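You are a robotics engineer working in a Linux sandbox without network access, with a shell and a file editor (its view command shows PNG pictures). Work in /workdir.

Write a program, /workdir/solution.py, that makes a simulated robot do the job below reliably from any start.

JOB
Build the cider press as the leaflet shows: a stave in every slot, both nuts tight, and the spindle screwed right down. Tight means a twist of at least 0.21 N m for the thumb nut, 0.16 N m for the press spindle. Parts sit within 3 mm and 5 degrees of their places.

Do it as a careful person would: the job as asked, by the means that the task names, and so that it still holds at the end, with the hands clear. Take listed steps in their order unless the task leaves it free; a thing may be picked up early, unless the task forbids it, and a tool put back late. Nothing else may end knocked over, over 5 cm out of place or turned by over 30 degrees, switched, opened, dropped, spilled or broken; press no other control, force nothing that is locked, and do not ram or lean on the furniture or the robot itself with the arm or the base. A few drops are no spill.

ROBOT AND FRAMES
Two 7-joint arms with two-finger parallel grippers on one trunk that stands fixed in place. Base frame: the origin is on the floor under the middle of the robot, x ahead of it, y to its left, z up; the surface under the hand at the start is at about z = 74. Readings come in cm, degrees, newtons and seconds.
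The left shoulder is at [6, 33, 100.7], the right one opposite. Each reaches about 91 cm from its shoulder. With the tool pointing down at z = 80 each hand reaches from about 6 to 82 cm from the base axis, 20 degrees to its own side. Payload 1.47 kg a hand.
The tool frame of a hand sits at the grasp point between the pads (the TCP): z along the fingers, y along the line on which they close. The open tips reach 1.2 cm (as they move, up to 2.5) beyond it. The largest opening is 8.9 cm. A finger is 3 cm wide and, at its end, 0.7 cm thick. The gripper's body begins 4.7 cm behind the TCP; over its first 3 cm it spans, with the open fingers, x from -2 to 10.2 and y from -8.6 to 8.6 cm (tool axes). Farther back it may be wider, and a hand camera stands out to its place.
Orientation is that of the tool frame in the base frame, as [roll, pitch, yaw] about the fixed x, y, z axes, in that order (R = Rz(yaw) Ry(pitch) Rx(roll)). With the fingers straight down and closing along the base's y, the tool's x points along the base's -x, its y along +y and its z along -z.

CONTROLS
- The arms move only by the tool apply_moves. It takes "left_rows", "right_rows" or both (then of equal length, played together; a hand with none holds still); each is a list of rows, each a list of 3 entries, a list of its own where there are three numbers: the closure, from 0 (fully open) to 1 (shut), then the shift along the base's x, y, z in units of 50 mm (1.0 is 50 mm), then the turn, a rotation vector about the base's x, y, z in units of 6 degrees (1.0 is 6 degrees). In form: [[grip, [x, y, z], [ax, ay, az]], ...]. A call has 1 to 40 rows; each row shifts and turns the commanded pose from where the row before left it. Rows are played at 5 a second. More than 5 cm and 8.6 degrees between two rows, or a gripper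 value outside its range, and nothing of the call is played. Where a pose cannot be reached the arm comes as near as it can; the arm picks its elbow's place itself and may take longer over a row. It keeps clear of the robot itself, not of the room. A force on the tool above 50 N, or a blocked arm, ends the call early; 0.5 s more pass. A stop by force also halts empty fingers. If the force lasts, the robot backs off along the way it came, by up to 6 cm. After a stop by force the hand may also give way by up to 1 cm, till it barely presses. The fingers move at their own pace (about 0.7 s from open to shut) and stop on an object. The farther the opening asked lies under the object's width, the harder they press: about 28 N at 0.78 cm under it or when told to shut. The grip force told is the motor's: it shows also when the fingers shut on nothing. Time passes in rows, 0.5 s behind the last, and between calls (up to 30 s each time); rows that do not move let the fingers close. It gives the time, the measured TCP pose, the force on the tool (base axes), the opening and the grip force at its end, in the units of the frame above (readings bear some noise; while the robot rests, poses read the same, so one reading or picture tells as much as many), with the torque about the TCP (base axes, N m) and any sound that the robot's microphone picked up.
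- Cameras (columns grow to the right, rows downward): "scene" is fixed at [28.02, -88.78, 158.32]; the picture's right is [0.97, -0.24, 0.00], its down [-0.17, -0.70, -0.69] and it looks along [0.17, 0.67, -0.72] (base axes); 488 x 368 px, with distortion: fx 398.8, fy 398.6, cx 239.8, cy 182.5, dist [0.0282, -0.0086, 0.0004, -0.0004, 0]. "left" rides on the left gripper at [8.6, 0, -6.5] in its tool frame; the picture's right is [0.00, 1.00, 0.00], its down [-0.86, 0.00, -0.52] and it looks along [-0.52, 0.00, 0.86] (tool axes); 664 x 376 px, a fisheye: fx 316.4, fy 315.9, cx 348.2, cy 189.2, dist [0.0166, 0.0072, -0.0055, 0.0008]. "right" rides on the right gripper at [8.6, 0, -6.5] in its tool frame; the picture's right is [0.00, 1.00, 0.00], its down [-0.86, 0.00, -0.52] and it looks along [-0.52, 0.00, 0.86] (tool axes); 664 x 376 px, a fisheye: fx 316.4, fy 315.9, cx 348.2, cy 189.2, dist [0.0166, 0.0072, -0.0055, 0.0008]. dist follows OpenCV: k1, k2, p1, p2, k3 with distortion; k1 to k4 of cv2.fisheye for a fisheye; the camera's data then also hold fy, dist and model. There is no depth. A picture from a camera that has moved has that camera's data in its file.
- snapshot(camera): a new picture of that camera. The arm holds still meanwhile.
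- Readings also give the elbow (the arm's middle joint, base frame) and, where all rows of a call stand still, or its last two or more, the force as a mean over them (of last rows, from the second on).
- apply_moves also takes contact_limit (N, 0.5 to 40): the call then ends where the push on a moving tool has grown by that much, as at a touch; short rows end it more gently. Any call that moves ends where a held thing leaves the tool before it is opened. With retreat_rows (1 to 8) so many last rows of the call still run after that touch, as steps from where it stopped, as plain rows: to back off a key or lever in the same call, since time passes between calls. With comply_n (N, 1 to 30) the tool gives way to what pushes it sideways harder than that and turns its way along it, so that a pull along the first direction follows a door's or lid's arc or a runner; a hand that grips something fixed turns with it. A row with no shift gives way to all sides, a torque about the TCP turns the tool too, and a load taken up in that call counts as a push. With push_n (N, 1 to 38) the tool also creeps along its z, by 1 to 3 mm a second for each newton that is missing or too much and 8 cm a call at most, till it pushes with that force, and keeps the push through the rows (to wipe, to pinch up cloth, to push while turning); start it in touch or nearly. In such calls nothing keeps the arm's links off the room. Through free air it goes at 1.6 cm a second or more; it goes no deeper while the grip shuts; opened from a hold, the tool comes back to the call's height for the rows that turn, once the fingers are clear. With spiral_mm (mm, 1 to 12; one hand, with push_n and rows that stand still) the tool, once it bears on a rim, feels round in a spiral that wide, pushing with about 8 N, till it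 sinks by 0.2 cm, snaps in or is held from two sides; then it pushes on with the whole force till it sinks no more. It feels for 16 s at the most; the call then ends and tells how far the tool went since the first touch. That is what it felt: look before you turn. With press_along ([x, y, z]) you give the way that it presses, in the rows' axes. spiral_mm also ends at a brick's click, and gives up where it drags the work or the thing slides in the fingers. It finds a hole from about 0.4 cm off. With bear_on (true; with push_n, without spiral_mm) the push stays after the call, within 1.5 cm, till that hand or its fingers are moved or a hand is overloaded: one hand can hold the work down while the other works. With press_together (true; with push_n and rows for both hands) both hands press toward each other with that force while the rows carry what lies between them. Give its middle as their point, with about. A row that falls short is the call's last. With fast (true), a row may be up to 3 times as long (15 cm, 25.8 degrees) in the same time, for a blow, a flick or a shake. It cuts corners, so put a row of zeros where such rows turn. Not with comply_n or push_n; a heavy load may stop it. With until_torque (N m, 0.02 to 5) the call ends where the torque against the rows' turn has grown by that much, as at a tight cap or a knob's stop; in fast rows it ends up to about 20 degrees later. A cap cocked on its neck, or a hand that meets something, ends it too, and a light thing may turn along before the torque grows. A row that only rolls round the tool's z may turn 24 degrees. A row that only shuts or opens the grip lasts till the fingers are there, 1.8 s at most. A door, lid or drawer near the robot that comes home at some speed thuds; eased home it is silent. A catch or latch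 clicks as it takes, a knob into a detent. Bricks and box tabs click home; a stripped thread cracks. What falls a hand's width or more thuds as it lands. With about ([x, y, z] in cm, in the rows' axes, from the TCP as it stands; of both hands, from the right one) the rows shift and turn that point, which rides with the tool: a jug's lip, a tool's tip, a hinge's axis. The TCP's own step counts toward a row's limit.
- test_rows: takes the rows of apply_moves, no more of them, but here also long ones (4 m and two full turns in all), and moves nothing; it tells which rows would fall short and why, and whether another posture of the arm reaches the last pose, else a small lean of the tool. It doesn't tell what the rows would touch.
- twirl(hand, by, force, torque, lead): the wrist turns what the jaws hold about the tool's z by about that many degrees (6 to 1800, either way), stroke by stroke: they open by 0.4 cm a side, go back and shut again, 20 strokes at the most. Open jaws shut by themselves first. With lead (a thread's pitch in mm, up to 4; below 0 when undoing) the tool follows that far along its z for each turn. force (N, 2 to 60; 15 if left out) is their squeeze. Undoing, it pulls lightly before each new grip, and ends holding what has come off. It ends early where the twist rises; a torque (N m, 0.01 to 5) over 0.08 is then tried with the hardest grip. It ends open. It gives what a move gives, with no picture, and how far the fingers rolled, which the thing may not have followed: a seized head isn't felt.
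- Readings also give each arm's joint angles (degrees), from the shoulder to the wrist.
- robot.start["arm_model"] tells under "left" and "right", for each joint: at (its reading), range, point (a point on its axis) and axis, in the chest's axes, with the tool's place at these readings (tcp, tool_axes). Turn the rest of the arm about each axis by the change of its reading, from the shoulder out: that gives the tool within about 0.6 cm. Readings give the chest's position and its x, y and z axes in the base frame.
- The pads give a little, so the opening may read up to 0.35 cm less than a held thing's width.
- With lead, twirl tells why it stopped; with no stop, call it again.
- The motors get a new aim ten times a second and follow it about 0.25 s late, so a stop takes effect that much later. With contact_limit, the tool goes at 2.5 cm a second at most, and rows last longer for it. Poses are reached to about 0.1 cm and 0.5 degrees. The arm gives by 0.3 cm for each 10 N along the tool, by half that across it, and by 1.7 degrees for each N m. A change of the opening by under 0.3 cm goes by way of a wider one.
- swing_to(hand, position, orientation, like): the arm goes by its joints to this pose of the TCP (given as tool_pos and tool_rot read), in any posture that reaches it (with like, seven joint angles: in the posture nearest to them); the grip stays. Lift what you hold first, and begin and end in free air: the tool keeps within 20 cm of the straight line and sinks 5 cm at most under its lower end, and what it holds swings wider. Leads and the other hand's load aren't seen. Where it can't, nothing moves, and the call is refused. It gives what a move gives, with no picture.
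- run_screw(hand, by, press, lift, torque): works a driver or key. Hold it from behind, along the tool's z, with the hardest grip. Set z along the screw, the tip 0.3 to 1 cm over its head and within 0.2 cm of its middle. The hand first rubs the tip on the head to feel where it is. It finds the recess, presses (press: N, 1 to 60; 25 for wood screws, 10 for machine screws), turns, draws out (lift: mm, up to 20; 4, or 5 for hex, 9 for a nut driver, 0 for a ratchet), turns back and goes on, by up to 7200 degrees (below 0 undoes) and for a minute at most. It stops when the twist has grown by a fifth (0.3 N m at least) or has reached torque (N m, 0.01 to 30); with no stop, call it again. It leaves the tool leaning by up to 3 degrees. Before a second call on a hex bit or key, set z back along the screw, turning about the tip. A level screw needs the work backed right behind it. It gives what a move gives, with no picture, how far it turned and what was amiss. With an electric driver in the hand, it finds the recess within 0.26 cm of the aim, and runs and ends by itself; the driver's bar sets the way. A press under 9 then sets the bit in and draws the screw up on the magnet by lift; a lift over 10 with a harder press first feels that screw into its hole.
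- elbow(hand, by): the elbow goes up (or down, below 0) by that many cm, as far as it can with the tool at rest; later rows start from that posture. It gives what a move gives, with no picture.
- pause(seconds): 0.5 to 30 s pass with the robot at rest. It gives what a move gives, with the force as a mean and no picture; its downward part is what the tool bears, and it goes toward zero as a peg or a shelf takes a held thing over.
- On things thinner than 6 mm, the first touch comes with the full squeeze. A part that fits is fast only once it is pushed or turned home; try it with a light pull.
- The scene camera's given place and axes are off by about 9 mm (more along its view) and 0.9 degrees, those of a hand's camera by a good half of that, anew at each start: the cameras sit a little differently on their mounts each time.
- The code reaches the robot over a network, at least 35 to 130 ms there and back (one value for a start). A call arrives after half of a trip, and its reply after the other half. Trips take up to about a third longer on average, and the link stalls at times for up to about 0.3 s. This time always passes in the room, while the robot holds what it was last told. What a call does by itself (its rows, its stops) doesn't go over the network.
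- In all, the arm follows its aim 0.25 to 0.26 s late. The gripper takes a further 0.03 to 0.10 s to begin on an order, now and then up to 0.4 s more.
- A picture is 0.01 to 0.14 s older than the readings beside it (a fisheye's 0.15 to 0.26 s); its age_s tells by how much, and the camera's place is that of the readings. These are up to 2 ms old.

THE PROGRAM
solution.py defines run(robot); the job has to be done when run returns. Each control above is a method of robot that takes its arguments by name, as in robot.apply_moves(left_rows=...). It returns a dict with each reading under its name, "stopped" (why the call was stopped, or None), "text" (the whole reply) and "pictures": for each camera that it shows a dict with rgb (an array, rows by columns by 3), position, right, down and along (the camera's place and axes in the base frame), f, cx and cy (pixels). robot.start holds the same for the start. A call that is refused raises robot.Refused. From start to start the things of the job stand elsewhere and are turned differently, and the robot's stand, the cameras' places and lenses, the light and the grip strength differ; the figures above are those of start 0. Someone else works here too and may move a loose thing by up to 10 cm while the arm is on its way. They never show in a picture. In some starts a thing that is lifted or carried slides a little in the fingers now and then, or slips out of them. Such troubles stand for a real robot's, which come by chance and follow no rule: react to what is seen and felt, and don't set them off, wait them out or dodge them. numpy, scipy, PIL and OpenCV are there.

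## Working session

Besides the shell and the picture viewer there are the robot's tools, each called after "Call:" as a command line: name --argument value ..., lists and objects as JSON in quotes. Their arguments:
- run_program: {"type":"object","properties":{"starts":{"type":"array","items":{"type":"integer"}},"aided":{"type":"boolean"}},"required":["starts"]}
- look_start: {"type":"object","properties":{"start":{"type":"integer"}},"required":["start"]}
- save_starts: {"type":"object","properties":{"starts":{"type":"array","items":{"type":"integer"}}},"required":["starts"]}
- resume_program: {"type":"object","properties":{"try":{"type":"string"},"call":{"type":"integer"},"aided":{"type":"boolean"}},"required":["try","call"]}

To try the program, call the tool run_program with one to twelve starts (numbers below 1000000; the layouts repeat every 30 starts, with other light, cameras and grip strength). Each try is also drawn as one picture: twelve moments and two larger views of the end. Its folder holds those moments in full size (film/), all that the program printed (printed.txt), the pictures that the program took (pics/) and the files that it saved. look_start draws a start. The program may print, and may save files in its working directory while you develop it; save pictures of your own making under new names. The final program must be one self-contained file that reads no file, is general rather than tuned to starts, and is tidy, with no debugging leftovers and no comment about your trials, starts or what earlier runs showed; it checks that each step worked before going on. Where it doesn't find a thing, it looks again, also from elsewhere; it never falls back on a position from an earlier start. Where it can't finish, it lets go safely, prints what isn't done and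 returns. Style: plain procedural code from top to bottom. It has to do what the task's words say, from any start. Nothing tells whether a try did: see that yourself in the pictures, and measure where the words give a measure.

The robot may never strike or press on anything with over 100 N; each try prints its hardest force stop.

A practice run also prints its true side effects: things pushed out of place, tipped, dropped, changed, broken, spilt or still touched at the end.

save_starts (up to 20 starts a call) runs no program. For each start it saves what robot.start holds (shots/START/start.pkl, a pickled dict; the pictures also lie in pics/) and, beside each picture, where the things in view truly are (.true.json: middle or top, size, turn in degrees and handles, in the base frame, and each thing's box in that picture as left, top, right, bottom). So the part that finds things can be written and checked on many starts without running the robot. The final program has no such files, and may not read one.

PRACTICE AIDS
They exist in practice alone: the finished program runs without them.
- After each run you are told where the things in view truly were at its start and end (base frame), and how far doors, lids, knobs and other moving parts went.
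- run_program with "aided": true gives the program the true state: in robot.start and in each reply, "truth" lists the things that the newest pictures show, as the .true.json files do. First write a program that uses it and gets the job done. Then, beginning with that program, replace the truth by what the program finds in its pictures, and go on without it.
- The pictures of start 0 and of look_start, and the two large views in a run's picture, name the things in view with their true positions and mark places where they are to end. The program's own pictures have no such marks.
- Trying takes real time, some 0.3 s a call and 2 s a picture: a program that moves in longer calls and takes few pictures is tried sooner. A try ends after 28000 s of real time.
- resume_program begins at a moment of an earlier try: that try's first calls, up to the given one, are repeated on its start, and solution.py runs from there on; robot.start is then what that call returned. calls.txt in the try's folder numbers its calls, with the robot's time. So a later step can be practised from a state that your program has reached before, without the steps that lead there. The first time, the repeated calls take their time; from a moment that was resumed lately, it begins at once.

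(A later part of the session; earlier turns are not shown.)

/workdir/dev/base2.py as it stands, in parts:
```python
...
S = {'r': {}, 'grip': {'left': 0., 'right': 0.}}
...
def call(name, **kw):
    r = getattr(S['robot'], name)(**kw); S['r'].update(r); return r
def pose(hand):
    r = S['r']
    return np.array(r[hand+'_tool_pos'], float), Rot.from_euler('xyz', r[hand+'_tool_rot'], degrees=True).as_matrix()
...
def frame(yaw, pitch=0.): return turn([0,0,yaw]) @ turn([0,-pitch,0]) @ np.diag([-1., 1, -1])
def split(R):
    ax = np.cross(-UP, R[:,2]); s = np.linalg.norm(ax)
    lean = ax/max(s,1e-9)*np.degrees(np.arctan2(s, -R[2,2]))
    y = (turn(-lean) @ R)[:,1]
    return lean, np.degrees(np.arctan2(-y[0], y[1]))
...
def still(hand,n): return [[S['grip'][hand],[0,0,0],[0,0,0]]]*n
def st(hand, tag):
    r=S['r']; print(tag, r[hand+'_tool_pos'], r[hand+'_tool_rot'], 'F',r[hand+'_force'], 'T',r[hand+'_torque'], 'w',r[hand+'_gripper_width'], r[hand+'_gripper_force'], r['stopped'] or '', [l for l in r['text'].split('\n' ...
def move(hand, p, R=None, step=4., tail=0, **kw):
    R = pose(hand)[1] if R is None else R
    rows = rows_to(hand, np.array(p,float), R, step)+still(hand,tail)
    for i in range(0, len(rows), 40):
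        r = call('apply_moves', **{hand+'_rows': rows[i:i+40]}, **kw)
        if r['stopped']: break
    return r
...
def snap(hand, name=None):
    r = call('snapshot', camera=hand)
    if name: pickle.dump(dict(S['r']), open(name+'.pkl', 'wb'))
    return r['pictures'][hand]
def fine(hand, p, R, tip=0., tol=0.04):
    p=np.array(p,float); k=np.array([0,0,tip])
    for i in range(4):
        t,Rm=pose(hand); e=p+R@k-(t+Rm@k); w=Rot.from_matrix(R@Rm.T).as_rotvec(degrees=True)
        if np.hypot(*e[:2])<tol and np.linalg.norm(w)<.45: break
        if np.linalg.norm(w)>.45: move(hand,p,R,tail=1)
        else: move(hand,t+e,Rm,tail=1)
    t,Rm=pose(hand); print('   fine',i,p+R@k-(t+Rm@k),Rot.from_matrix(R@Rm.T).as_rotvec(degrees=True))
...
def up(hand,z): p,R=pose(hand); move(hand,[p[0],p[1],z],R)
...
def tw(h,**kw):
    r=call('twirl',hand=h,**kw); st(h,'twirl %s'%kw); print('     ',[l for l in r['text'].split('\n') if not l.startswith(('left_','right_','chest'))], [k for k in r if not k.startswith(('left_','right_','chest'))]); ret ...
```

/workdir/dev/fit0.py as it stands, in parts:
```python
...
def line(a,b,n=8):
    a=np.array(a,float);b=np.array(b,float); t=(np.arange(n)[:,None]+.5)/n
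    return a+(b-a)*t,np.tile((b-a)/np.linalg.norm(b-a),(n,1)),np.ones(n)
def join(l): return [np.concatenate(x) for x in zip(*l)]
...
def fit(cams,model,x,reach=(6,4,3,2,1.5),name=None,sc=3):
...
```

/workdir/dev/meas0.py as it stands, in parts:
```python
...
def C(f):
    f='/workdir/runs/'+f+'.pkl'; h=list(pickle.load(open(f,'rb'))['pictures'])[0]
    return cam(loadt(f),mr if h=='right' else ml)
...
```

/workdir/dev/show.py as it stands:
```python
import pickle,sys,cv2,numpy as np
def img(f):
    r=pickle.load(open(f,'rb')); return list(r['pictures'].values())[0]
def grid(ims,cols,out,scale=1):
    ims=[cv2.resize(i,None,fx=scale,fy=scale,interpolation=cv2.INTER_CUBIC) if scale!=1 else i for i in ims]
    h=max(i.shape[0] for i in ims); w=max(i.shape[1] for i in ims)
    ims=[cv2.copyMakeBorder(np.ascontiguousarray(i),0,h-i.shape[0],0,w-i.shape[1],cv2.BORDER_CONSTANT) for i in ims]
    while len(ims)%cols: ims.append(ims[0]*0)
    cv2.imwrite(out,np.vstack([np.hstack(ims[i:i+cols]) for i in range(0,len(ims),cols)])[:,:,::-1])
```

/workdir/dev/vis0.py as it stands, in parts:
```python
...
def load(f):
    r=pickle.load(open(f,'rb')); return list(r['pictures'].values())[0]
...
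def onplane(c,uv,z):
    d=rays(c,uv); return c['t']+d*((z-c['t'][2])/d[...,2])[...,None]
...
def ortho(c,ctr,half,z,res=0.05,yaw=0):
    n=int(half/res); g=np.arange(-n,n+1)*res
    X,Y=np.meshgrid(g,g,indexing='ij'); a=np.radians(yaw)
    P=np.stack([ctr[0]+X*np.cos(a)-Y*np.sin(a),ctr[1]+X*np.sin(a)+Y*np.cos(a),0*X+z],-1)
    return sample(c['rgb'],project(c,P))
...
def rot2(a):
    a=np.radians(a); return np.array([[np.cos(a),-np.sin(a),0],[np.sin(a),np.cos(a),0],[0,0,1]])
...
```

```bash
cd /workdir; cut -c1-200 runs/013_start0/printed.txt | head -22; grep -n "twirl\|apply" runs/013_start0/calls.txt | tail -32 | tr '\n' ';'; cat > /tmp/a.py <<'E'
import sys; sys.path.insert(0,'/workdir/dev')
from fit0 import *
from show import img
K=lambda *l:[C('013_start0/'+n) for n in l]
def knob(x,c):
    a=np.arange(48)*np.pi/24; r=2.384+.243*np.cos(6*a); dr=-6*.243*np.sin(6*a); a=a+np.radians(x[3])
    N=np.stack([np.cos(a),np.sin(a),0*a],1); T=np.cross([0,0,1],N)*r[:,None]+N*dr[:,None]; d=c['t'][:2]-x[:2]; d/=np.linalg.norm(d)
    return join([(x[:3]+N*r[:,None],T,(N[:,:2]@d<.1)*1.),([x[0],x[1],x[2]-1.3]+N*r[:,None],T,(N[:,:2]@d>.6)*1.)])
out=[]
for n,z in(('sp0',95.5),('sp1',95.2)):
  for a in (-5,10,25,40):
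    x,im=fit(K(n),lambda y,c:knob(np.r_[53.5,-10,y],c),[z,a],(8,6,4,3,2,1.5),n)
grid([img('/workdir/runs/013_start0/%s.pkl'%n)['rgb'] for n in('spindle_hover','spindle_held','sp_over','sp0','sp1','tw2')],2,'/workdir/view/a.png')
E
python3 /tmp/a.py
```

```text
   fine 3 [-0.08  0.05  0.  ] [-0.1  0.2 -0.2]
   fine 0 [-0.01  0.05  0.02] [-0.2 -0.2  0.3]
at [52.99, 28.7, 76.85] [179.8, 0.2, -90.3] F [0.4, -0.3, 0.7] T [0.01, 0.0, -0.01] w 5.07 0.0  []
gripped [52.97, 28.71, 76.84] [179.8, 0.2, -90.3] F [1.0, -0.1, 0.5] T [-0.01, 0.0, -0.03] w 2.88 27.3  []
lifted [53.12, 28.75, 98.98] [-179.7, -0.2, -89.9] F [-0.2, -0.2, -0.6] T [-0.01, 0.01, 0.0] w 2.79 28.1  []
   fine 1 [-0.02  0.03 -0.05] [-0.2  0.   0.3]
down [34.05, -0.12, 76.85] [180.0, 0.2, -90.3] F [-0.1, 1.0, 0.4] T [-0.02, 0.01, 0.01] w 2.79 27.7 stopped in row 5 (left hand): the force on the tool changed by as much as was asked; the commanded p
open [34.05, -0.12, 76.85] [180.0, 0.2, -90.3] F [-0.2, -1.1, -0.3] T [0.0, -0.02, 0.01] w 4.99 0.0  []
   fine 1 [ 0.03 -0.02  0.03] [-0.3 -0.1 -0. ]
   fine 2 [-0.04  0.02 -0.06] [ 0.2 -0.3 -0.1]
at [34.04, -0.02, 76.93] [-179.7, 0.2, 90.1] F [-0.2, 0.6, 0.3] T [0.01, 0.02, -0.01] w 4.94 0.1  []
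gripped [33.96, 0.02, 76.93] [-179.8, 0.2, 90.1] F [0.5, -0.3, 0.5] T [0.01, -0.01, 0.0] w 2.76 28.8  []
lifted [34.24, -0.12, 99.03] [180.0, 0.0, 90.1] F [-0.3, 0.5, -2.1] T [0.02, -0.01, -0.01] w 2.76 27.6  []
   fine 0 [-0.01 -0.03 -0.09] [0.  0.1 0.4]
touch [53.36, -20.42, 95.51] [-180.0, 0.0, 89.6] F [-0.2, -0.4, 0.5] T [-0.03, 0.01, 0.02] w 2.76 27.7 stopped in row 8 (right hand): the force on the tool changed by as much as was asked; the command
nut bottom 92.63756909591359
push [53.44, -20.37, 95.17] [179.7, -0.1, 89.6] F [3.0, 1.4, -0.2] T [0.04, -0.08, 0.0] w 2.76 27.8  []
nut bottom 92.29756909591359
twirl {'by': 1440, 'lead': 1.25, 'torque': 0.32} [53.52, -20.41, 94.72] [180.0, 0.8, -140.6] F [-0.4, -0.3, 0.8] T [-0.01, 0.0, -0.01] w 4.21 0.0  []
      ['time_s: 901.3', 'fingers rolled: 1130.0', 'strokes: 7'] ['stopped', 'text', 'time_s', 'fingers rolled', 'strokes', 'pictures']
nut bottom 91.84756909591358
twirl {'by': 1440, 'lead': 1.25, 'torque': 0.32} [53.46, -20.38, 94.45] [-179.2, 0.1, -140.5] F [0.3, -0.2, 0.3] T [-0.02, 0.02, 0.01] w 4.21 0.1  []
517:517 831.9 s apply_moves;519:519 834.0 s apply_moves;520:520 834.8 s apply_moves;521:521 837.0 s apply_moves;522:522 838.6 s apply_moves;523:523 901.3 s twirl;526:526 962.0 s twirl;529:529 1006.3 s twirl;532:532 1009.4 s apply_moves;533:533 1011.2 s apply_moves;534:534 1013.0 s apply_moves;535:535 1015.2 s apply_moves;537:537 1016.2 s apply_moves;538:538 1017.2 s apply_moves;539:539 1018.2 s apply_moves;540:540 1019.2 s apply_moves;541:541 1020.2 s apply_moves;542:542 1022.1 s apply_moves;543:543 1023.1 s apply_moves;544:544 1024.7 s apply_moves;545:545 1026.3 s apply_moves;546:546 1028.5 s apply_moves;548:548 1030.7 s apply_moves;549:549 1031.5 s apply_moves;550:550 1032.5 s apply_moves;551:551 1033.5 s apply_moves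;552:552 1034.5 s apply_moves;553:553 1035.5 s apply_moves;556:556 1042.7 s apply_moves;557:557 1044.3 s apply_moves;558:558 1063.4 s twirl;561:561 1092.5 s twirl;sp0 [95.592 -2.832] med 0.65 37
sp0 [95.593 -2.825] med 0.64 37
sp0 [95.604 20.108] med 0.5 15
sp0 [95.579 53.569] med 0.56 37
sp1 [95.179 -1.901] med 0.37 35
sp1 [95.179 -1.902] med 0.37 35
sp1 [95.15  27.098] med 0.33 14
sp1 [95.179 58.121] med 0.36 35
```

View /workdir/view/a.png

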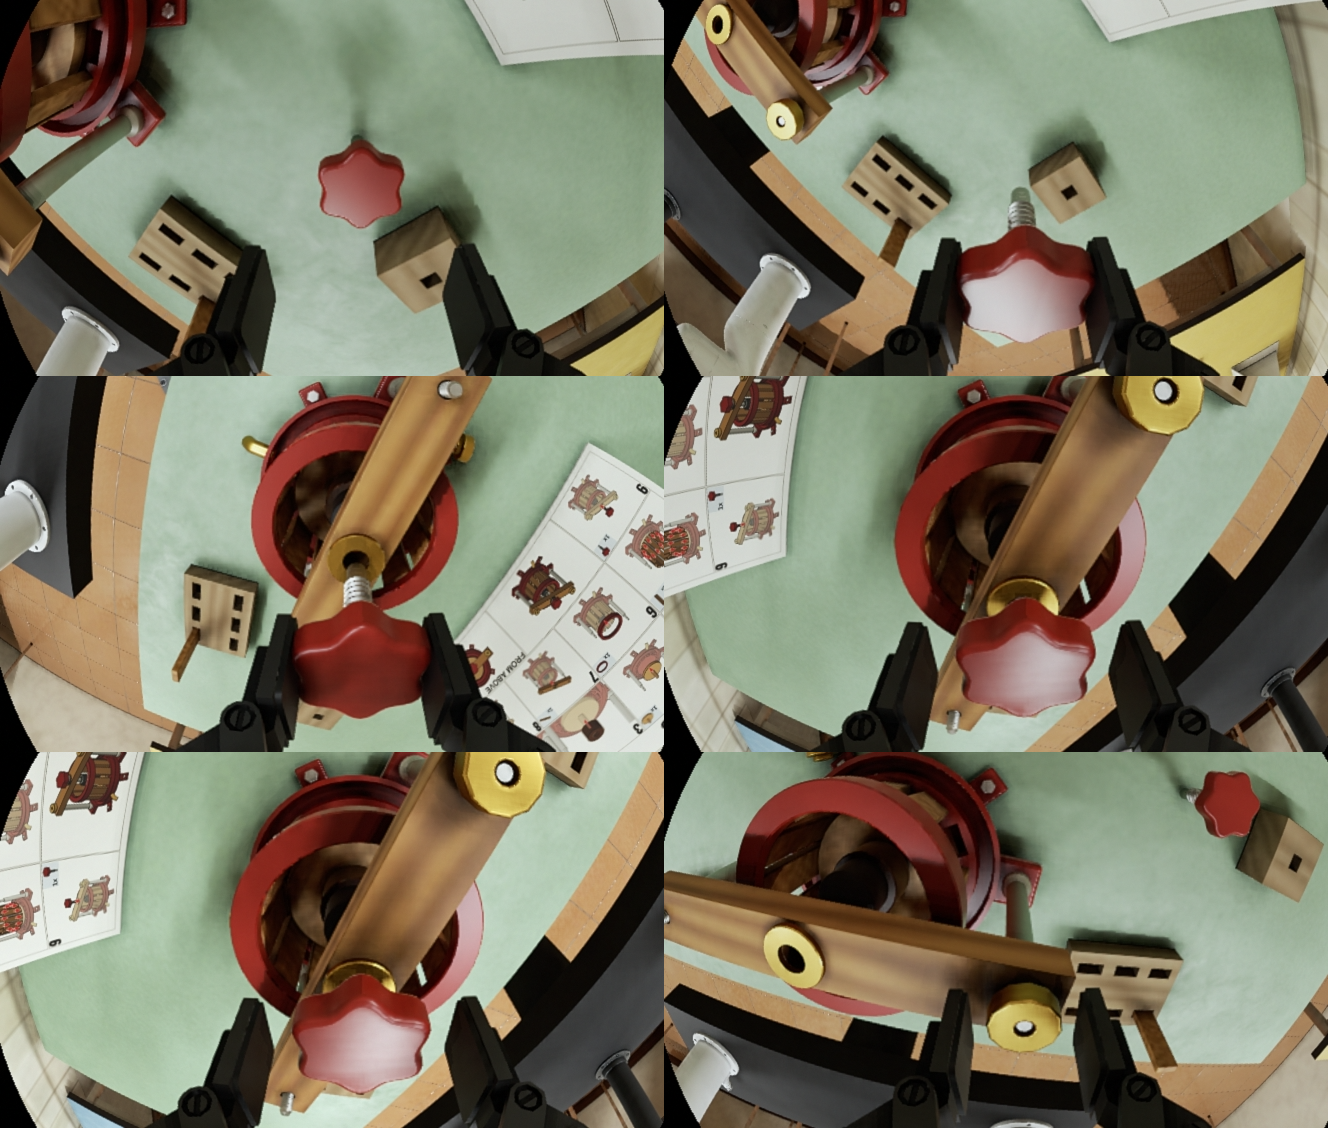

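```bash
cd /workdir
tail -1 runs/013_start0/calls.txt
cp dev/base2.py solution.py; cat >> solution.py <<'E'
def run(robot):
    S['robot'] = robot; S['r'].update(robot.start); S['grip']={'left':.5,'right':.2}
    h='right'
    for i in range(4):
        r=tw(h,by=1440,lead=4,torque=.25); print('tip',pose(h)[0][2]-82+74); call('pause',seconds=.5); snap(h,'sp%d'%i)
        if r['stopped']: break
    r=tw(h,by=60,lead=4,torque=.25); call('pause',seconds=.5); snap(h,'spx')
    up(h,104); move(h,[44,-10,100],frame(-10,35),tail=3); snap(h,'side')
E
```

```text
563 1093.6 s snapshot
```

Call:
resume_program --try "013_start0" --call 563

```text
start 0: the program ran to its end; ended at 1229 s after 12 calls; force stops 2, the hardest at 53 N; side effects: none; picture: runs/014_start0/film.png
truly, at the start (base frame, cm): oak stave middle [38.9, 17.7, 79.8], turned -78.0 degrees; oak stave middle [39.8, 13.8, 79.8], turned -78.0 degrees; oak stave middle [40.6, 9.9, 79.8], turned -78.0 degrees; oak stave middle [44.6, 19.0, 79.8], turned -78.0 degrees; oak stave middle [45.4, 15.1, 79.8], turned -78.0 degrees; oak stave middle [46.3, 11.1, 79.8], turned -78.0 degrees; oak stave middle [40.8, -30.4, 79.8], turned -83.0 degrees; oak stave middle [41.3, -34.3, 79.8], turned -83.0 degrees; oak stave middle [41.8, -38.3, 79.8], turned -83.0 degrees; oak stave middle [46.6, -29.6, 79.8], turned -83.0 degrees; oak stave middle [47.1, -33.6, 79.8], turned -83.0 degrees; oak stave middle [47.5, -37.6, 79.8], turned -83.0 degrees; pressing plate middle [49.9, -54.0, 77.0], turned -99.0 degrees; spacer block middle [56.7, -28.3, 75.5], turned 168.0 degrees; iron thrust block middle [34.8, -35.8, 75.6], turned -171.0 degrees; basket hoop middle [62.3, 14.9, 75.0], turned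 -119.0 degrees
truly, at the end (base frame, cm): oak stave middle [58.7, -7.0, 81.8], turned -60.0 degrees; oak stave middle [56.5, -4.8, 81.8], turned -30.0 degrees; oak stave middle [53.5, -4.0, 81.8], turned 180.0 degrees; oak stave middle [50.5, -4.8, 81.8], turned -150.0 degrees; oak stave middle [48.3, -7.0, 81.8], turned -120.0 degrees; oak stave middle [47.5, -10.0, 81.8], turned -90.0 degrees; oak stave middle [59.5, -10.0, 81.8], turned -90.0 degrees; oak stave middle [58.7, -13.0, 81.8], turned -120.0 degrees; oak stave middle [41.8, -38.3, 79.8], turned -83.0 degrees; oak stave middle [53.5, -16.0, 81.8], turned 0.0 degrees; oak stave middle [50.5, -15.2, 81.8], turned -30.0 degrees; oak stave middle [48.3, -13.0, 81.8], turned -60.0 degrees; pressing plate middle [53.5, -10.0, 81.8], turned -9.0 degrees; spacer block middle [53.6, -10.0, 81.7], turned 8.0 degrees; iron thrust block middle [53.6, -10.0, 84.8], turned -121.0 degrees; basket hoop middle [53.6, -10.1, 86.5], turned -121.0 degrees
twirl {'by': 1440, 'lead': 4, 'torque': 0.25} [53.29, -10.28, 96.02] [-179.2, 2.1, -122.4] F [-0.4, -0.8, 0.4] T [0.01, -0.01, -0.02] w 6.56 0.0  []
      ['time_s: 1143.8', 'stops so far: 2, the hardest at 53 N', 'fingers rolled: 1050.0', 'strokes: 7'] ['stopped', 'text', 'time_s', 'stops so far', 'fingers rolled', 'strokes', 'pictures']
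tip 88.02
twirl {'by': 1440, 'lead': 4, 'torque': 0.25} [52.57, -9.76, 96.86] [179.3, -1.7, 47.4] F [0.5, -0.3, 0.5] T [0.01, -0.02, 0.0] w 0.02 15.9 the grip shut on nothing []
      ['time_s: 1217.8', 'stops so far: 2, the hardest at 53 N', 'fingers rolled: 910.0', 'strokes: 6', 'stopped: the grip shut on nothing'] ['stopped', 'text', 'time_s', 'stops so far', 'fingers rolled', 'strokes', 'pictures']
tip 88.86
twirl {'by': 60, 'lead': 4, 'torque': 0.25} [52.57, -9.76, 96.86] [179.3, -1.6, 47.4] F [0.1, 0.0, 0.3] T [0.0, 0.02, 0.01] w 0.02 15.8 the jaws are shut, and hold nothing []
      ['time_s: 1221.0', 'stops so far: 2, the hardest at 53 N', 'fingers rolled: 0.0', 'strokes: 0', 'stopped: the jaws are shut, and hold nothing'] ['stopped', 'text', 'time_s', 'stops so far', 'fingers rolled', 'strokes', 'pictures']
```

```bash
cd /workdir; tail -14 runs/014_start0/calls.txt; cat > /tmp/a.py <<'E'
import sys; sys.path.insert(0,'/workdir/dev')
from show import *
grid([img('/workdir/runs/014_start0/%s.pkl'%n)['rgb'] for n in('sp0','sp1','spx','side')],2,'/workdir/view/a.png')
E
python3 /tmp/a.py
```

```text
562 1081.1 s pause
563 1081.2 s snapshot
564 1143.8 s twirl
565 1144.9 s pause
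566 1145.0 s snapshot
567 1217.8 s twirl
568 1218.8 s pause
569 1218.9 s snapshot
570 1221.0 s twirl
571 1222.1 s pause
572 1222.2 s snapshot
573 1223.9 s apply_moves
574 1229.1 s apply_moves
575 1229.1 s snapshot
```

View /workdir/view/a.png

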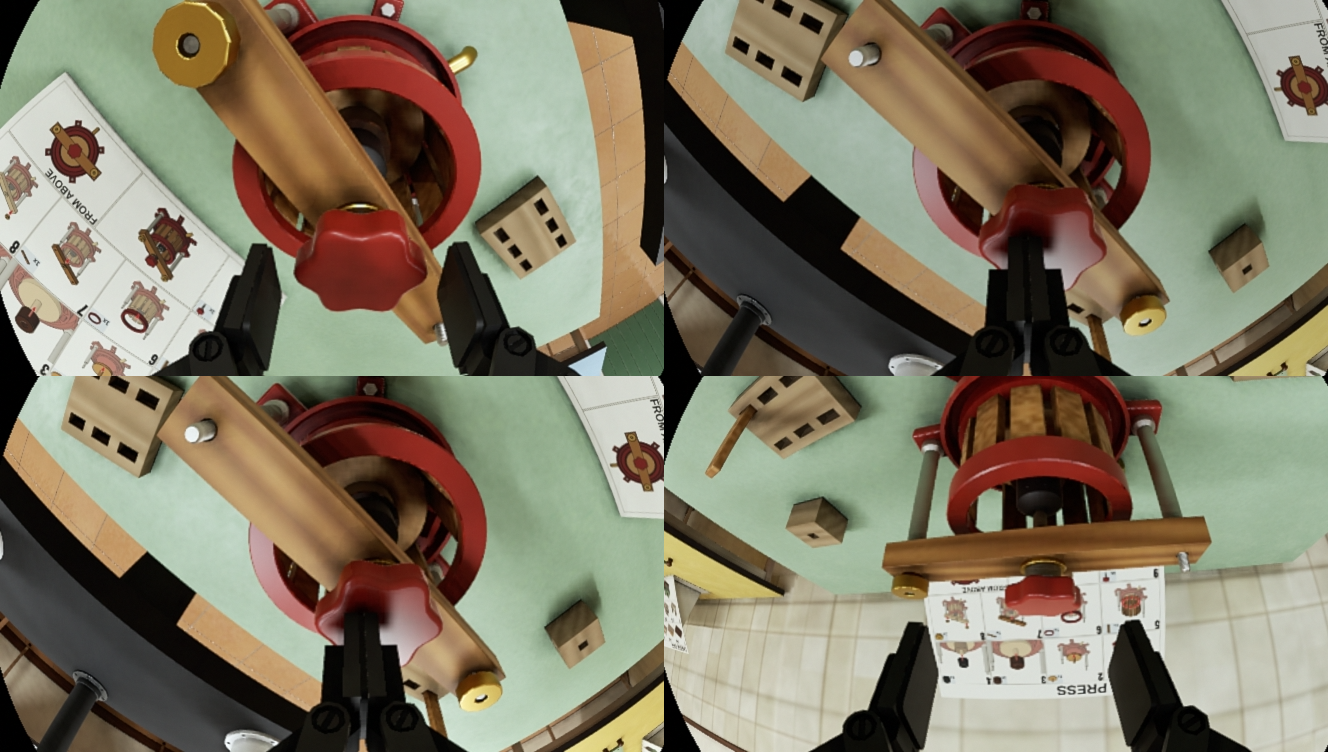

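```bash
cd /workdir
cp dev/base2.py solution.py; cat >> solution.py <<'E'
def run(robot):
    S['robot'] = robot; S['r'].update(robot.start); S['grip']={'left':1.,'right':0}
    h='left'; z=76.92
    bot=lambda: round(pose(h)[0][2]-z+74,2)
    def txt(r): print('      ',[l[:200] for l in r['text'].split('\n') if not l.startswith(('left_','right_','chest'))])
    for k,(dx,dy,da,mode) in enumerate([(0,0,0,'c'),(0,.1,0,'c'),(0,-.1,0,'c'),(.12,0,0,'c'),(0,0,.6,'c'),(0,-.1,0,'s'),(.15,0,0,'s'),(0,.25,0,'s'),(0,0,1.,'s')]):
        print('--',dx,dy,da,mode)
        R=frame(90+da); p=np.array([53.5+dx,-10+dy,z+19.1])
        move(h,p,R,step=1); fine(h,p,R,3); t,Rm=pose(h)
        if k==0: call('pause',seconds=.5); snap(h,'over')
        move(h,[t[0],t[1],z+14.7],Rm,step=.2,contact_limit=5); st(h,'down %s'%bot())
        if mode=='c': r=call('apply_moves',left_rows=still(h,12),push_n=8,comply_n=1.5)
        else: r=call('apply_moves',left_rows=still(h,5),push_n=10,spiral_mm=3)
        st(h,'push %s'%bot()); txt(r)
        t,Rm=pose(h); r=move(h,[t[0],t[1],z+19.1],Rm,step=.5,comply_n=2); st(h,'up')
E
```

```text
(no output)
```

Call:
resume_program --try "012_start0" --call 445

```text
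start 0: the program ran to its end; ended at 756 s after 54 calls; force stops 0; side effects: cp yoke is still touched; picture: runs/015_start0/film.png
truly, at the start (base frame, cm): oak stave middle [38.9, 17.7, 79.8], turned -78.0 degrees; oak stave middle [39.8, 13.8, 79.8], turned -78.0 degrees; oak stave middle [40.6, 9.9, 79.8], turned -78.0 degrees; oak stave middle [44.6, 19.0, 79.8], turned -78.0 degrees; oak stave middle [45.4, 15.1, 79.8], turned -78.0 degrees; oak stave middle [46.3, 11.1, 79.8], turned -78.0 degrees; oak stave middle [40.8, -30.4, 79.8], turned -83.0 degrees; oak stave middle [41.3, -34.3, 79.8], turned -83.0 degrees; oak stave middle [41.8, -38.3, 79.8], turned -83.0 degrees; oak stave middle [46.6, -29.6, 79.8], turned -83.0 degrees; oak stave middle [47.1, -33.6, 79.8], turned -83.0 degrees; oak stave middle [47.5, -37.6, 79.8], turned -83.0 degrees; pressing plate middle [49.9, -54.0, 77.0], turned -99.0 degrees; spacer block middle [56.7, -28.3, 75.5], turned 168.0 degrees; iron thrust block middle [34.8, -35.8, 75.6], turned -171.0 degrees; basket hoop middle [62.3, 14.9, 75.0], turned -119.0 degrees
truly, at the end (base frame, cm): oak stave middle [58.7, -7.0, 81.8], turned -60.0 degrees; oak stave middle [56.5, -4.8, 81.8], turned -30.0 degrees; oak stave middle [53.5, -4.0, 81.8], turned 180.0 degrees; oak stave middle [50.5, -4.8, 81.8], turned -150.0 degrees; oak stave middle [48.3, -7.0, 81.8], turned -120.0 degrees; oak stave middle [47.5, -10.0, 81.8], turned -90.0 degrees; oak stave middle [59.5, -10.0, 81.8], turned -90.0 degrees; oak stave middle [58.7, -13.0, 81.8], turned -120.0 degrees; oak stave middle [41.8, -38.3, 79.8], turned -83.0 degrees; oak stave middle [53.5, -16.0, 81.8], turned 0.0 degrees; oak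 stave middle [50.5, -15.2, 81.8], turned -30.0 degrees; oak stave middle [48.3, -13.0, 81.8], turned -60.0 degrees; pressing plate middle [53.5, -10.0, 81.8], turned -9.0 degrees; spacer block middle [53.6, -10.0, 81.7], turned 8.0 degrees; iron thrust block middle [53.6, -10.0, 84.8], turned -121.0 degrees; basket hoop middle [53.6, -10.1, 86.5], turned -121.0 degrees
 -89.8] F [0.2, 0.7, 1.2] T [-0.02, 0.03, -0.01] w 3.62 28.2 stopped in row 5 (left hand): it sank and bears again, or is held from two sides; the commanded pose is now the measured one []
       ['time_s: 732.9', "left joints allow a turn about the tool's z of: [140.0, -230.0]", 'the left tool went since the first touch: [-0.07, -0.08, -2.2]', 'stopped in row 5 (left hand): it sank and bears again, or is held from two sides; the commanded pose is now the measured one']
up [53.54, -10.18, 95.99] [-179.5, 1.6, -89.8] F [-0.3, -0.6, -1.3] T [0.01, 0.02, 0.03] w 3.62 28.0  []
-- 0 0.25 0 s
   fine 0 [-0.04 -0.01 -0.03] [-0.2  0.1 -0.2]
down 92.39 [53.48, -9.74, 95.31] [-179.9, 0.5, -89.8] F [0.5, -0.2, -0.1] T [0.16, 0.03, -0.02] w 3.62 28.4 stopped in row 7 (left hand): the force on the tool changed by as much as was asked; the commanded pose now lies on the row's line, as far along as the tool got []
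push 88.77 [53.54, -10.07, 91.69] [-179.7, -4.4, -89.9] F [0.0, 0.8, -0.2] T [-0.18, 0.03, -0.01] w 3.62 27.9 stopped in row 5 (left hand): it sank and bears again, or is held from two sides; the commanded pose is now the measured one []
       ['time_s: 745.4', "left joints allow a turn about the tool's z of: [140.0, -240.0]", 'the left tool went since the first touch: [0.08, -0.31, -3.62]', 'stopped in row 5 (left hand): it sank and bears again, or is held from two sides; the commanded pose is now the measured one']
up [53.59, -10.05, 96.0] [-179.7, -4.4, -90.0] F [0.7, -0.3, -1.1] T [0.02, 0.02, 0.03] w 3.62 27.7  []
-- 0 0 1.0 s
   fine 1 [ 0.01  0.02 -0.09] [ 0.2  0.  -0. ]
down 92.33 [53.55, -10.03, 95.25] [-179.9, -0.3, -89.1] F [1.6, -1.8, -0.1] T [0.02, -0.03, -0.08] w 3.62 28.4 stopped in row 7 (left hand): the force on the tool changed by as much as was asked; the commanded pose now lies on the row's line, as far along as the tool got []
push 91.67 [53.6, -10.03, 94.59] [179.6, -1.5, -89.0] F [0.2, -1.0, 1.9] T [0.06, 0.02, -0.04] w 3.62 27.9 stopped in row 5 (left hand): it sank and bears again, or is held from two sides; the commanded pose is now the measured one []
       ['time_s: 754.8', "left joints allow a turn about the tool's z of: [140.0, -230.0]", 'the left tool went since the first touch: [0.07, -0.02, -0.68]', 'stopped in row 5 (left hand): it sank and bears again, or is held from two sides; the commanded pose is now the measured one']
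up [53.6, -10.02, 95.95] [179.6, -1.5, -88.9] F [0.2, -0.1, -2.0] T [-0.03, 0.0, 0.02] w 3.62 27.6  []
```

```bash
cd /workdir; grep -v "^  " runs/015_start0/printed.txt | cut -c1-175
```

```text
-- 0 0 0 c
down 91.13 [53.42, -10.03, 94.05] [-179.9, -0.1, -89.9] F [0.1, -1.6, -0.4] T [0.05, -0.04, -0.03] w 3.62 28.4 stopped in row 14 (left hand): the force on the tool changed by 
push 91.13 [53.41, -10.03, 94.05] [-179.8, -0.2, -89.9] F [-1.1, -0.5, 7.3] T [0.16, 0.02, 0.02] w 3.62 27.4  []
up [53.45, -10.02, 95.45] [180.0, -0.2, -89.9] F [0.1, 0.4, -1.9] T [0.01, -0.03, 0.02] w 3.62 27.1  []
-- 0 0.1 0 c
down 92.56 [53.52, -9.88, 95.48] [-180.0, -0.3, -89.8] F [0.7, -0.7, 0.0] T [-0.16, 0.0, 0.0] w 3.62 28.0 stopped in row 6 (left hand): the force on the tool changed by as muc
push 92.56 [53.53, -9.92, 95.48] [-179.6, -0.2, -89.9] F [0.1, -0.3, 5.5] T [-0.2, 0.04, 0.03] w 3.62 28.0  []
up [53.47, -9.87, 95.49] [-179.8, 0.0, -89.8] F [-0.1, 1.1, -0.3] T [-0.19, 0.0, -0.02] w 3.62 27.9  []
-- 0 -0.1 0 c
down 88.93 [53.47, -10.09, 91.85] [179.9, -0.1, -89.9] F [-0.1, 0.5, 0.9] T [0.1, 0.01, 0.02] w 3.62 27.8  []
push 88.93 [53.51, -10.11, 91.85] [-180.0, 0.1, -90.1] F [0.3, 1.6, 5.7] T [-0.12, -0.04, -0.17] w 3.62 28.1  []
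up [53.45, -10.17, 95.48] [179.7, -1.2, -90.0] F [1.0, 0.6, -1.3] T [-0.02, 0.03, -0.04] w 3.62 27.9  []
-- 0.12 0 0 c
down 92.54 [53.66, -10.01, 95.46] [-179.8, -0.2, -89.9] F [-1.0, -0.2, -0.5] T [0.04, 0.02, 0.06] w 3.62 27.5 stopped in row 6 (left hand): the force on the tool changed by as
push 91.79 [53.56, -10.03, 94.71] [-180.0, -0.4, -89.8] F [-1.6, -3.0, -0.8] T [-0.02, 0.0, -0.05] w 3.62 28.2  []
up [53.68, -9.87, 95.92] [-180.0, -0.5, -89.7] F [0.3, -0.2, -2.2] T [-0.04, 0.0, 0.01] w 3.62 27.8  []
-- 0 0 0.6 c
down 91.69 [53.56, -10.08, 94.61] [-179.8, -0.8, -89.3] F [0.3, -0.7, -2.3] T [-0.09, -0.04, -0.11] w 3.62 28.2 stopped in row 10 (left hand): the force on the tool changed by
push 90.28 [53.52, -10.14, 93.2] [-179.8, -0.4, -89.6] F [-0.8, -0.3, 4.8] T [-0.14, 0.03, 0.04] w 3.62 27.5  []
up [53.52, -10.11, 95.46] [179.9, -0.1, -89.8] F [-0.3, -0.4, -0.6] T [0.03, 0.0, -0.02] w 3.62 27.9  []
-- 0 -0.1 0 s
down 89.9 [53.47, -10.16, 92.82] [180.0, 0.1, -89.7] F [0.6, -0.7, -3.1] T [-0.01, -0.1, -0.15] w 3.62 27.7 stopped in row 21 (left hand): the force on the tool changed by as 
push 88.81 [53.43, -10.23, 91.73] [179.7, -0.5, -89.9] F [2.3, -1.5, 5.7] T [0.1, 0.09, -0.08] w 3.62 28.4  []
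up [53.22, -10.19, 95.55] [179.8, -0.7, -90.1] F [-0.5, 0.1, -2.4] T [0.01, 0.02, -0.01] w 3.62 27.8  []
-- 0.15 0 0 s
down 91.03 [53.58, -10.06, 93.95] [-179.9, -0.2, -90.0] F [-1.2, -0.4, -1.1] T [-0.13, 0.04, -0.05] w 3.62 27.6 stopped in row 12 (left hand): the force on the tool changed by
push 88.81 [53.53, -10.18, 91.73] [-179.5, 1.6, -89.8] F [0.2, 0.7, 1.2] T [-0.02, 0.03, -0.01] w 3.62 28.2 stopped in row 5 (left hand): it sank and bears again, or is held f
up [53.54, -10.18, 95.99] [-179.5, 1.6, -89.8] F [-0.3, -0.6, -1.3] T [0.01, 0.02, 0.03] w 3.62 28.0  []
-- 0 0.25 0 s
down 92.39 [53.48, -9.74, 95.31] [-179.9, 0.5, -89.8] F [0.5, -0.2, -0.1] T [0.16, 0.03, -0.02] w 3.62 28.4 stopped in row 7 (left hand): the force on the tool changed by as m
push 88.77 [53.54, -10.07, 91.69] [-179.7, -4.4, -89.9] F [0.0, 0.8, -0.2] T [-0.18, 0.03, -0.01] w 3.62 27.9 stopped in row 5 (left hand): it sank and bears again, or is held
up [53.59, -10.05, 96.0] [-179.7, -4.4, -90.0] F [0.7, -0.3, -1.1] T [0.02, 0.02, 0.03] w 3.62 27.7  []
-- 0 0 1.0 s
down 92.33 [53.55, -10.03, 95.25] [-179.9, -0.3, -89.1] F [1.6, -1.8, -0.1] T [0.02, -0.03, -0.08] w 3.62 28.4 stopped in row 7 (left hand): the force on the tool changed by a
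push 91.67 [53.6, -10.03, 94.59] [179.6, -1.5, -89.0] F [0.2, -1.0, 1.9] T [0.06, 0.02, -0.04] w 3.62 27.9 stopped in row 5 (left hand): it sank and bears again, or is held fr
up [53.6, -10.02, 95.95] [179.6, -1.5, -88.9] F [0.2, -0.1, -2.0] T [-0.03, 0.0, 0.02] w 3.62 27.6  []
```

```bash
cd /workdir
ls runs/007_start0/*.pkl runs/008_start0/*.pkl runs/009_start0/*.pkl runs/010_start0/*.pkl | xargs -n1 basename | tr '\n' ' '; cat > /tmp/a.py <<'E'
import sys; sys.path.insert(0,'/workdir/dev')
from show import *
import glob
fs=['009_start0/plate_held','009_start0/spacer_held','009_start0/thrust_held','010_start0/hoop_held']
fs=[f for f in fs]
ims=[img('/workdir/runs/%s.pkl'%n)['rgb'] for n in fs]
g=sorted(glob.glob('/workdir/runs/009_start0/s*_*.pkl'))
g=[x for x in g if 'spacer' not in x][:4]
ims+=[img(x)['rgb'] for x in g]; print(g)
grid(ims,2,'/workdir/view/a.png')
E
python3 /tmp/a.py
```

```text
l0.pkl l1.pkl l2.pkl l3.pkl l4.pkl l5.pkl l6.pkl l7.pkl l8.pkl r0.pkl r1.pkl r2.pkl r3.pkl r4.pkl r5.pkl r6.pkl r7.pkl r8.pkl m0.pkl m1.pkl m2.pkl n0.pkl n1.pkl n2.pkl o0.pkl o1.pkl o2.pkl p0.pkl p1.pkl p2.pkl r0.pkl r1.pkl r2.pkl s0.pkl s1.pkl s2.pkl t0.pkl t1.pkl t2.pkl plate_after.pkl plate_held.pkl plate_hover.pkl plate_over.pkl spacer_after.pkl spacer_held.pkl spacer_hover.pkl spacer_over.pkl st-90_after.pkl st-90_held.pkl st-90_hover.pkl st-90_over.pkl st0_after.pkl st0_held.pkl st0_hover.pkl st0_over.pkl st120_after.pkl st120_held.pkl st120_hover.pkl st120_over.pkl st30_after.pkl st30_held.pkl st30_hover.pkl st30_over.pkl thrust_after.pkl thrust_held.pkl thrust_hover.pkl thrust_over.pkl end0.pkl end1.pkl hoop_after.pkl hoop_held.pkl hoop_hover.pkl hoop_over.pkl side0.pkl side1.pkl side2.pkl v0.pkl v1.pkl v2.pkl v3.pkl v4.pkl v5.pkl ['/workdir/runs/009_start0/st-90_after.pkl',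 '/workdir/runs/009_start0/st-90_held.pkl', '/workdir/runs/009_start0/st-90_hover.pkl', '/workdir/runs/009_start0/st-90_over.pkl']
```

View /workdir/view/a.png

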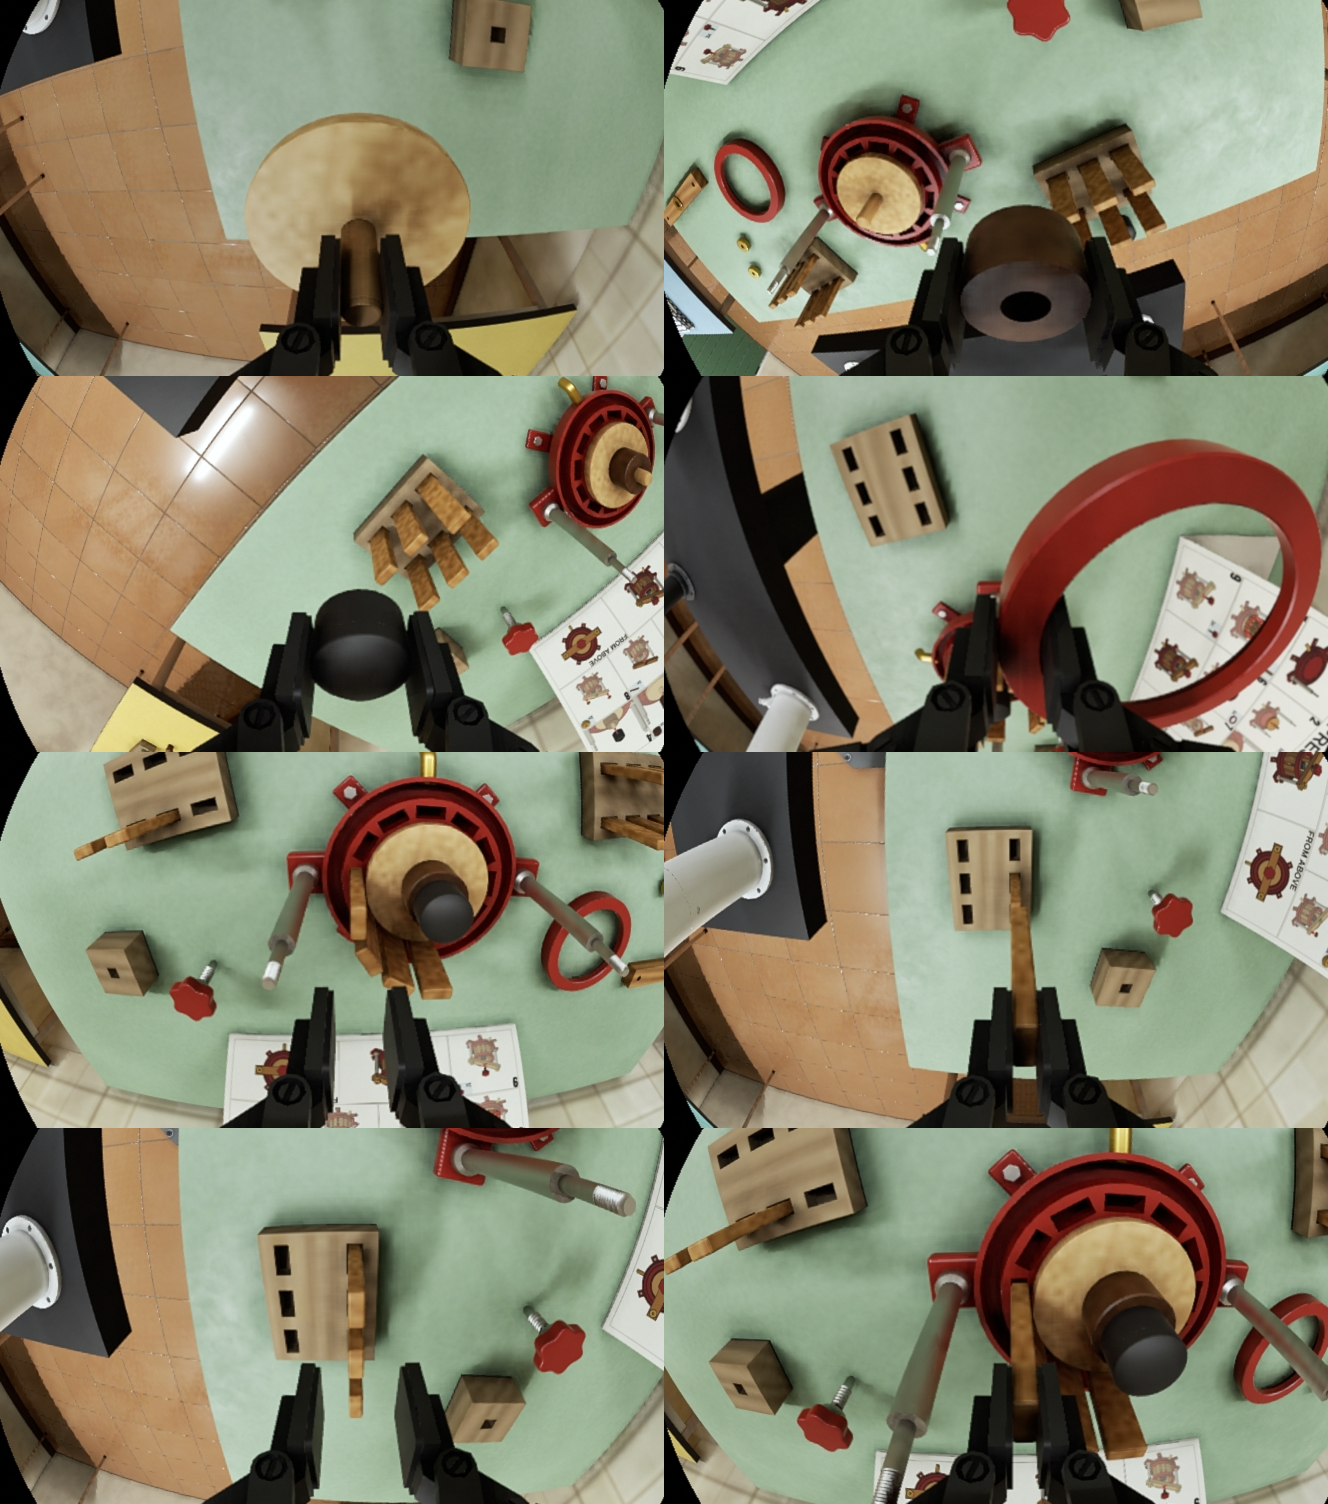

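```bash
cd /workdir; cat > /tmp/a.py <<'E'
import sys; sys.path.insert(0,'/workdir/dev')
from fit0 import *
def box(f,hx,hy,z,n=6): return [line(f(-hx*.9,s*hy,z),f(hx*.9,s*hy,z),n) for s in(-1,1)]+[line(f(s*hx,-hy*.9,z),f(s*hx,hy*.9,z),n) for s in(-1,1)]
def rack(x,c):
    R=rot2(x[2]); o=np.array([x[0],x[1],0]); f=lambda a,b,z:o+R@[a,b,z]; l=box(f,x[3],x[4],x[5],10)
    for i in(-1,0,1):
        for j in(-1,1): l+=box(lambda a,b,z:f(a+4*i,b+x[8]*j,z),x[6],x[7],x[5],2)
    return join(l)
out=[]
cs=[C('009_start0/'+n) for n in('st-90_held','st-90_hover','st120_hover')]
x,im=fit(cs[:2]+[C('013_start0/spindle_hover'),C('013_start0/tw2'),C('013_start0/sp_over')],rack,[44.18,-33.97,-83,6.2,4.6,77,1.25,.55,2.9],(6,4,3,2,1.5),'rack'); out+=im[:2]
cs=[C('009_start0/plate_held'),C('009_start0/st-90_held'),C('013_start0/spindle_held'),C('013_start0/tw2')]
print(onplane(cs[0],np.array([497.,35]),79.5),onplane(cs[1],np.array([1126.-664,988-752]),79.5))
def hold(x,c):
    R=rot2(x[2]); o=np.array([x[0],x[1],0]); f=lambda a,b,z:o+R@[a,b,z]; return join(box(f,x[3],x[3],x[4])+box(f,x[5],x[5],x[4],2))
for a in(0,30,60):
  x,im=fit(cs,hold,[*onplane(cs[0],np.array([497.,35]),79.5)[:2],a,3,79.5,.7],(8,6,4,3,2,1.5),'holder'); out+=im[:1]
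grid(out,5,'/workdir/view/a.png',.7)
c=C('007_start0/r0'); 
ims=[ortho(C('007_start0/'+n),[53.5,-10],14,z,.05) for n,z in(('r0',78.8),('r0',75),('r1',78.8))]
grid(ims+[C('007_start0/'+n)['rgb'] for n in('r0','r2','r8')],3,'/workdir/view/b.png',.8)
for i in range(9):
    r=pickle.load(open(f'/workdir/runs/007_start0/r{i}.pkl','rb')); print(r['right_tool_pos'],r['right_tool_rot'])
E
python3 /tmp/a.py
```

```text
rack [ 44.13  -33.941 -83.074   6.287   4.783  76.43    1.307   0.599   2.889] med 0.23 387
[ 63.524 -46.067  79.5  ] [ 63.487 -45.38   79.5  ]
holder [ 63.914 -46.023  -0.224   3.476  78.625   0.785] med 0.23 131
holder [ 63.914 -46.022  -0.225   3.476  78.626   0.784] med 0.23 131
holder [ 63.914 -46.023  89.77    3.476  78.625   0.785] med 0.23 131
[50.48, -9.35, 97.03] [-180.0, 0.0, 169.9]
[56.17, -10.29, 102.95] [-180.0, 0.0, 169.9]
[52.12, -6.14, 98.17] [-179.7, 0.0, 110.3]
[53.34, -9.78, 96.99] [179.7, 0.1, 50.0]
[57.36, -10.49, 98.04] [179.8, 0.1, -10.2]
[53.38, -9.75, 96.88] [-179.8, -0.2, -70.2]
[56.49, -18.39, 99.02] [-179.8, 15.0, -69.8]
[47.42, -9.75, 99.07] [179.8, -15.1, -0.1]
[52.38, -15.58, 98.93] [-180.0, -19.8, 80.0]
```

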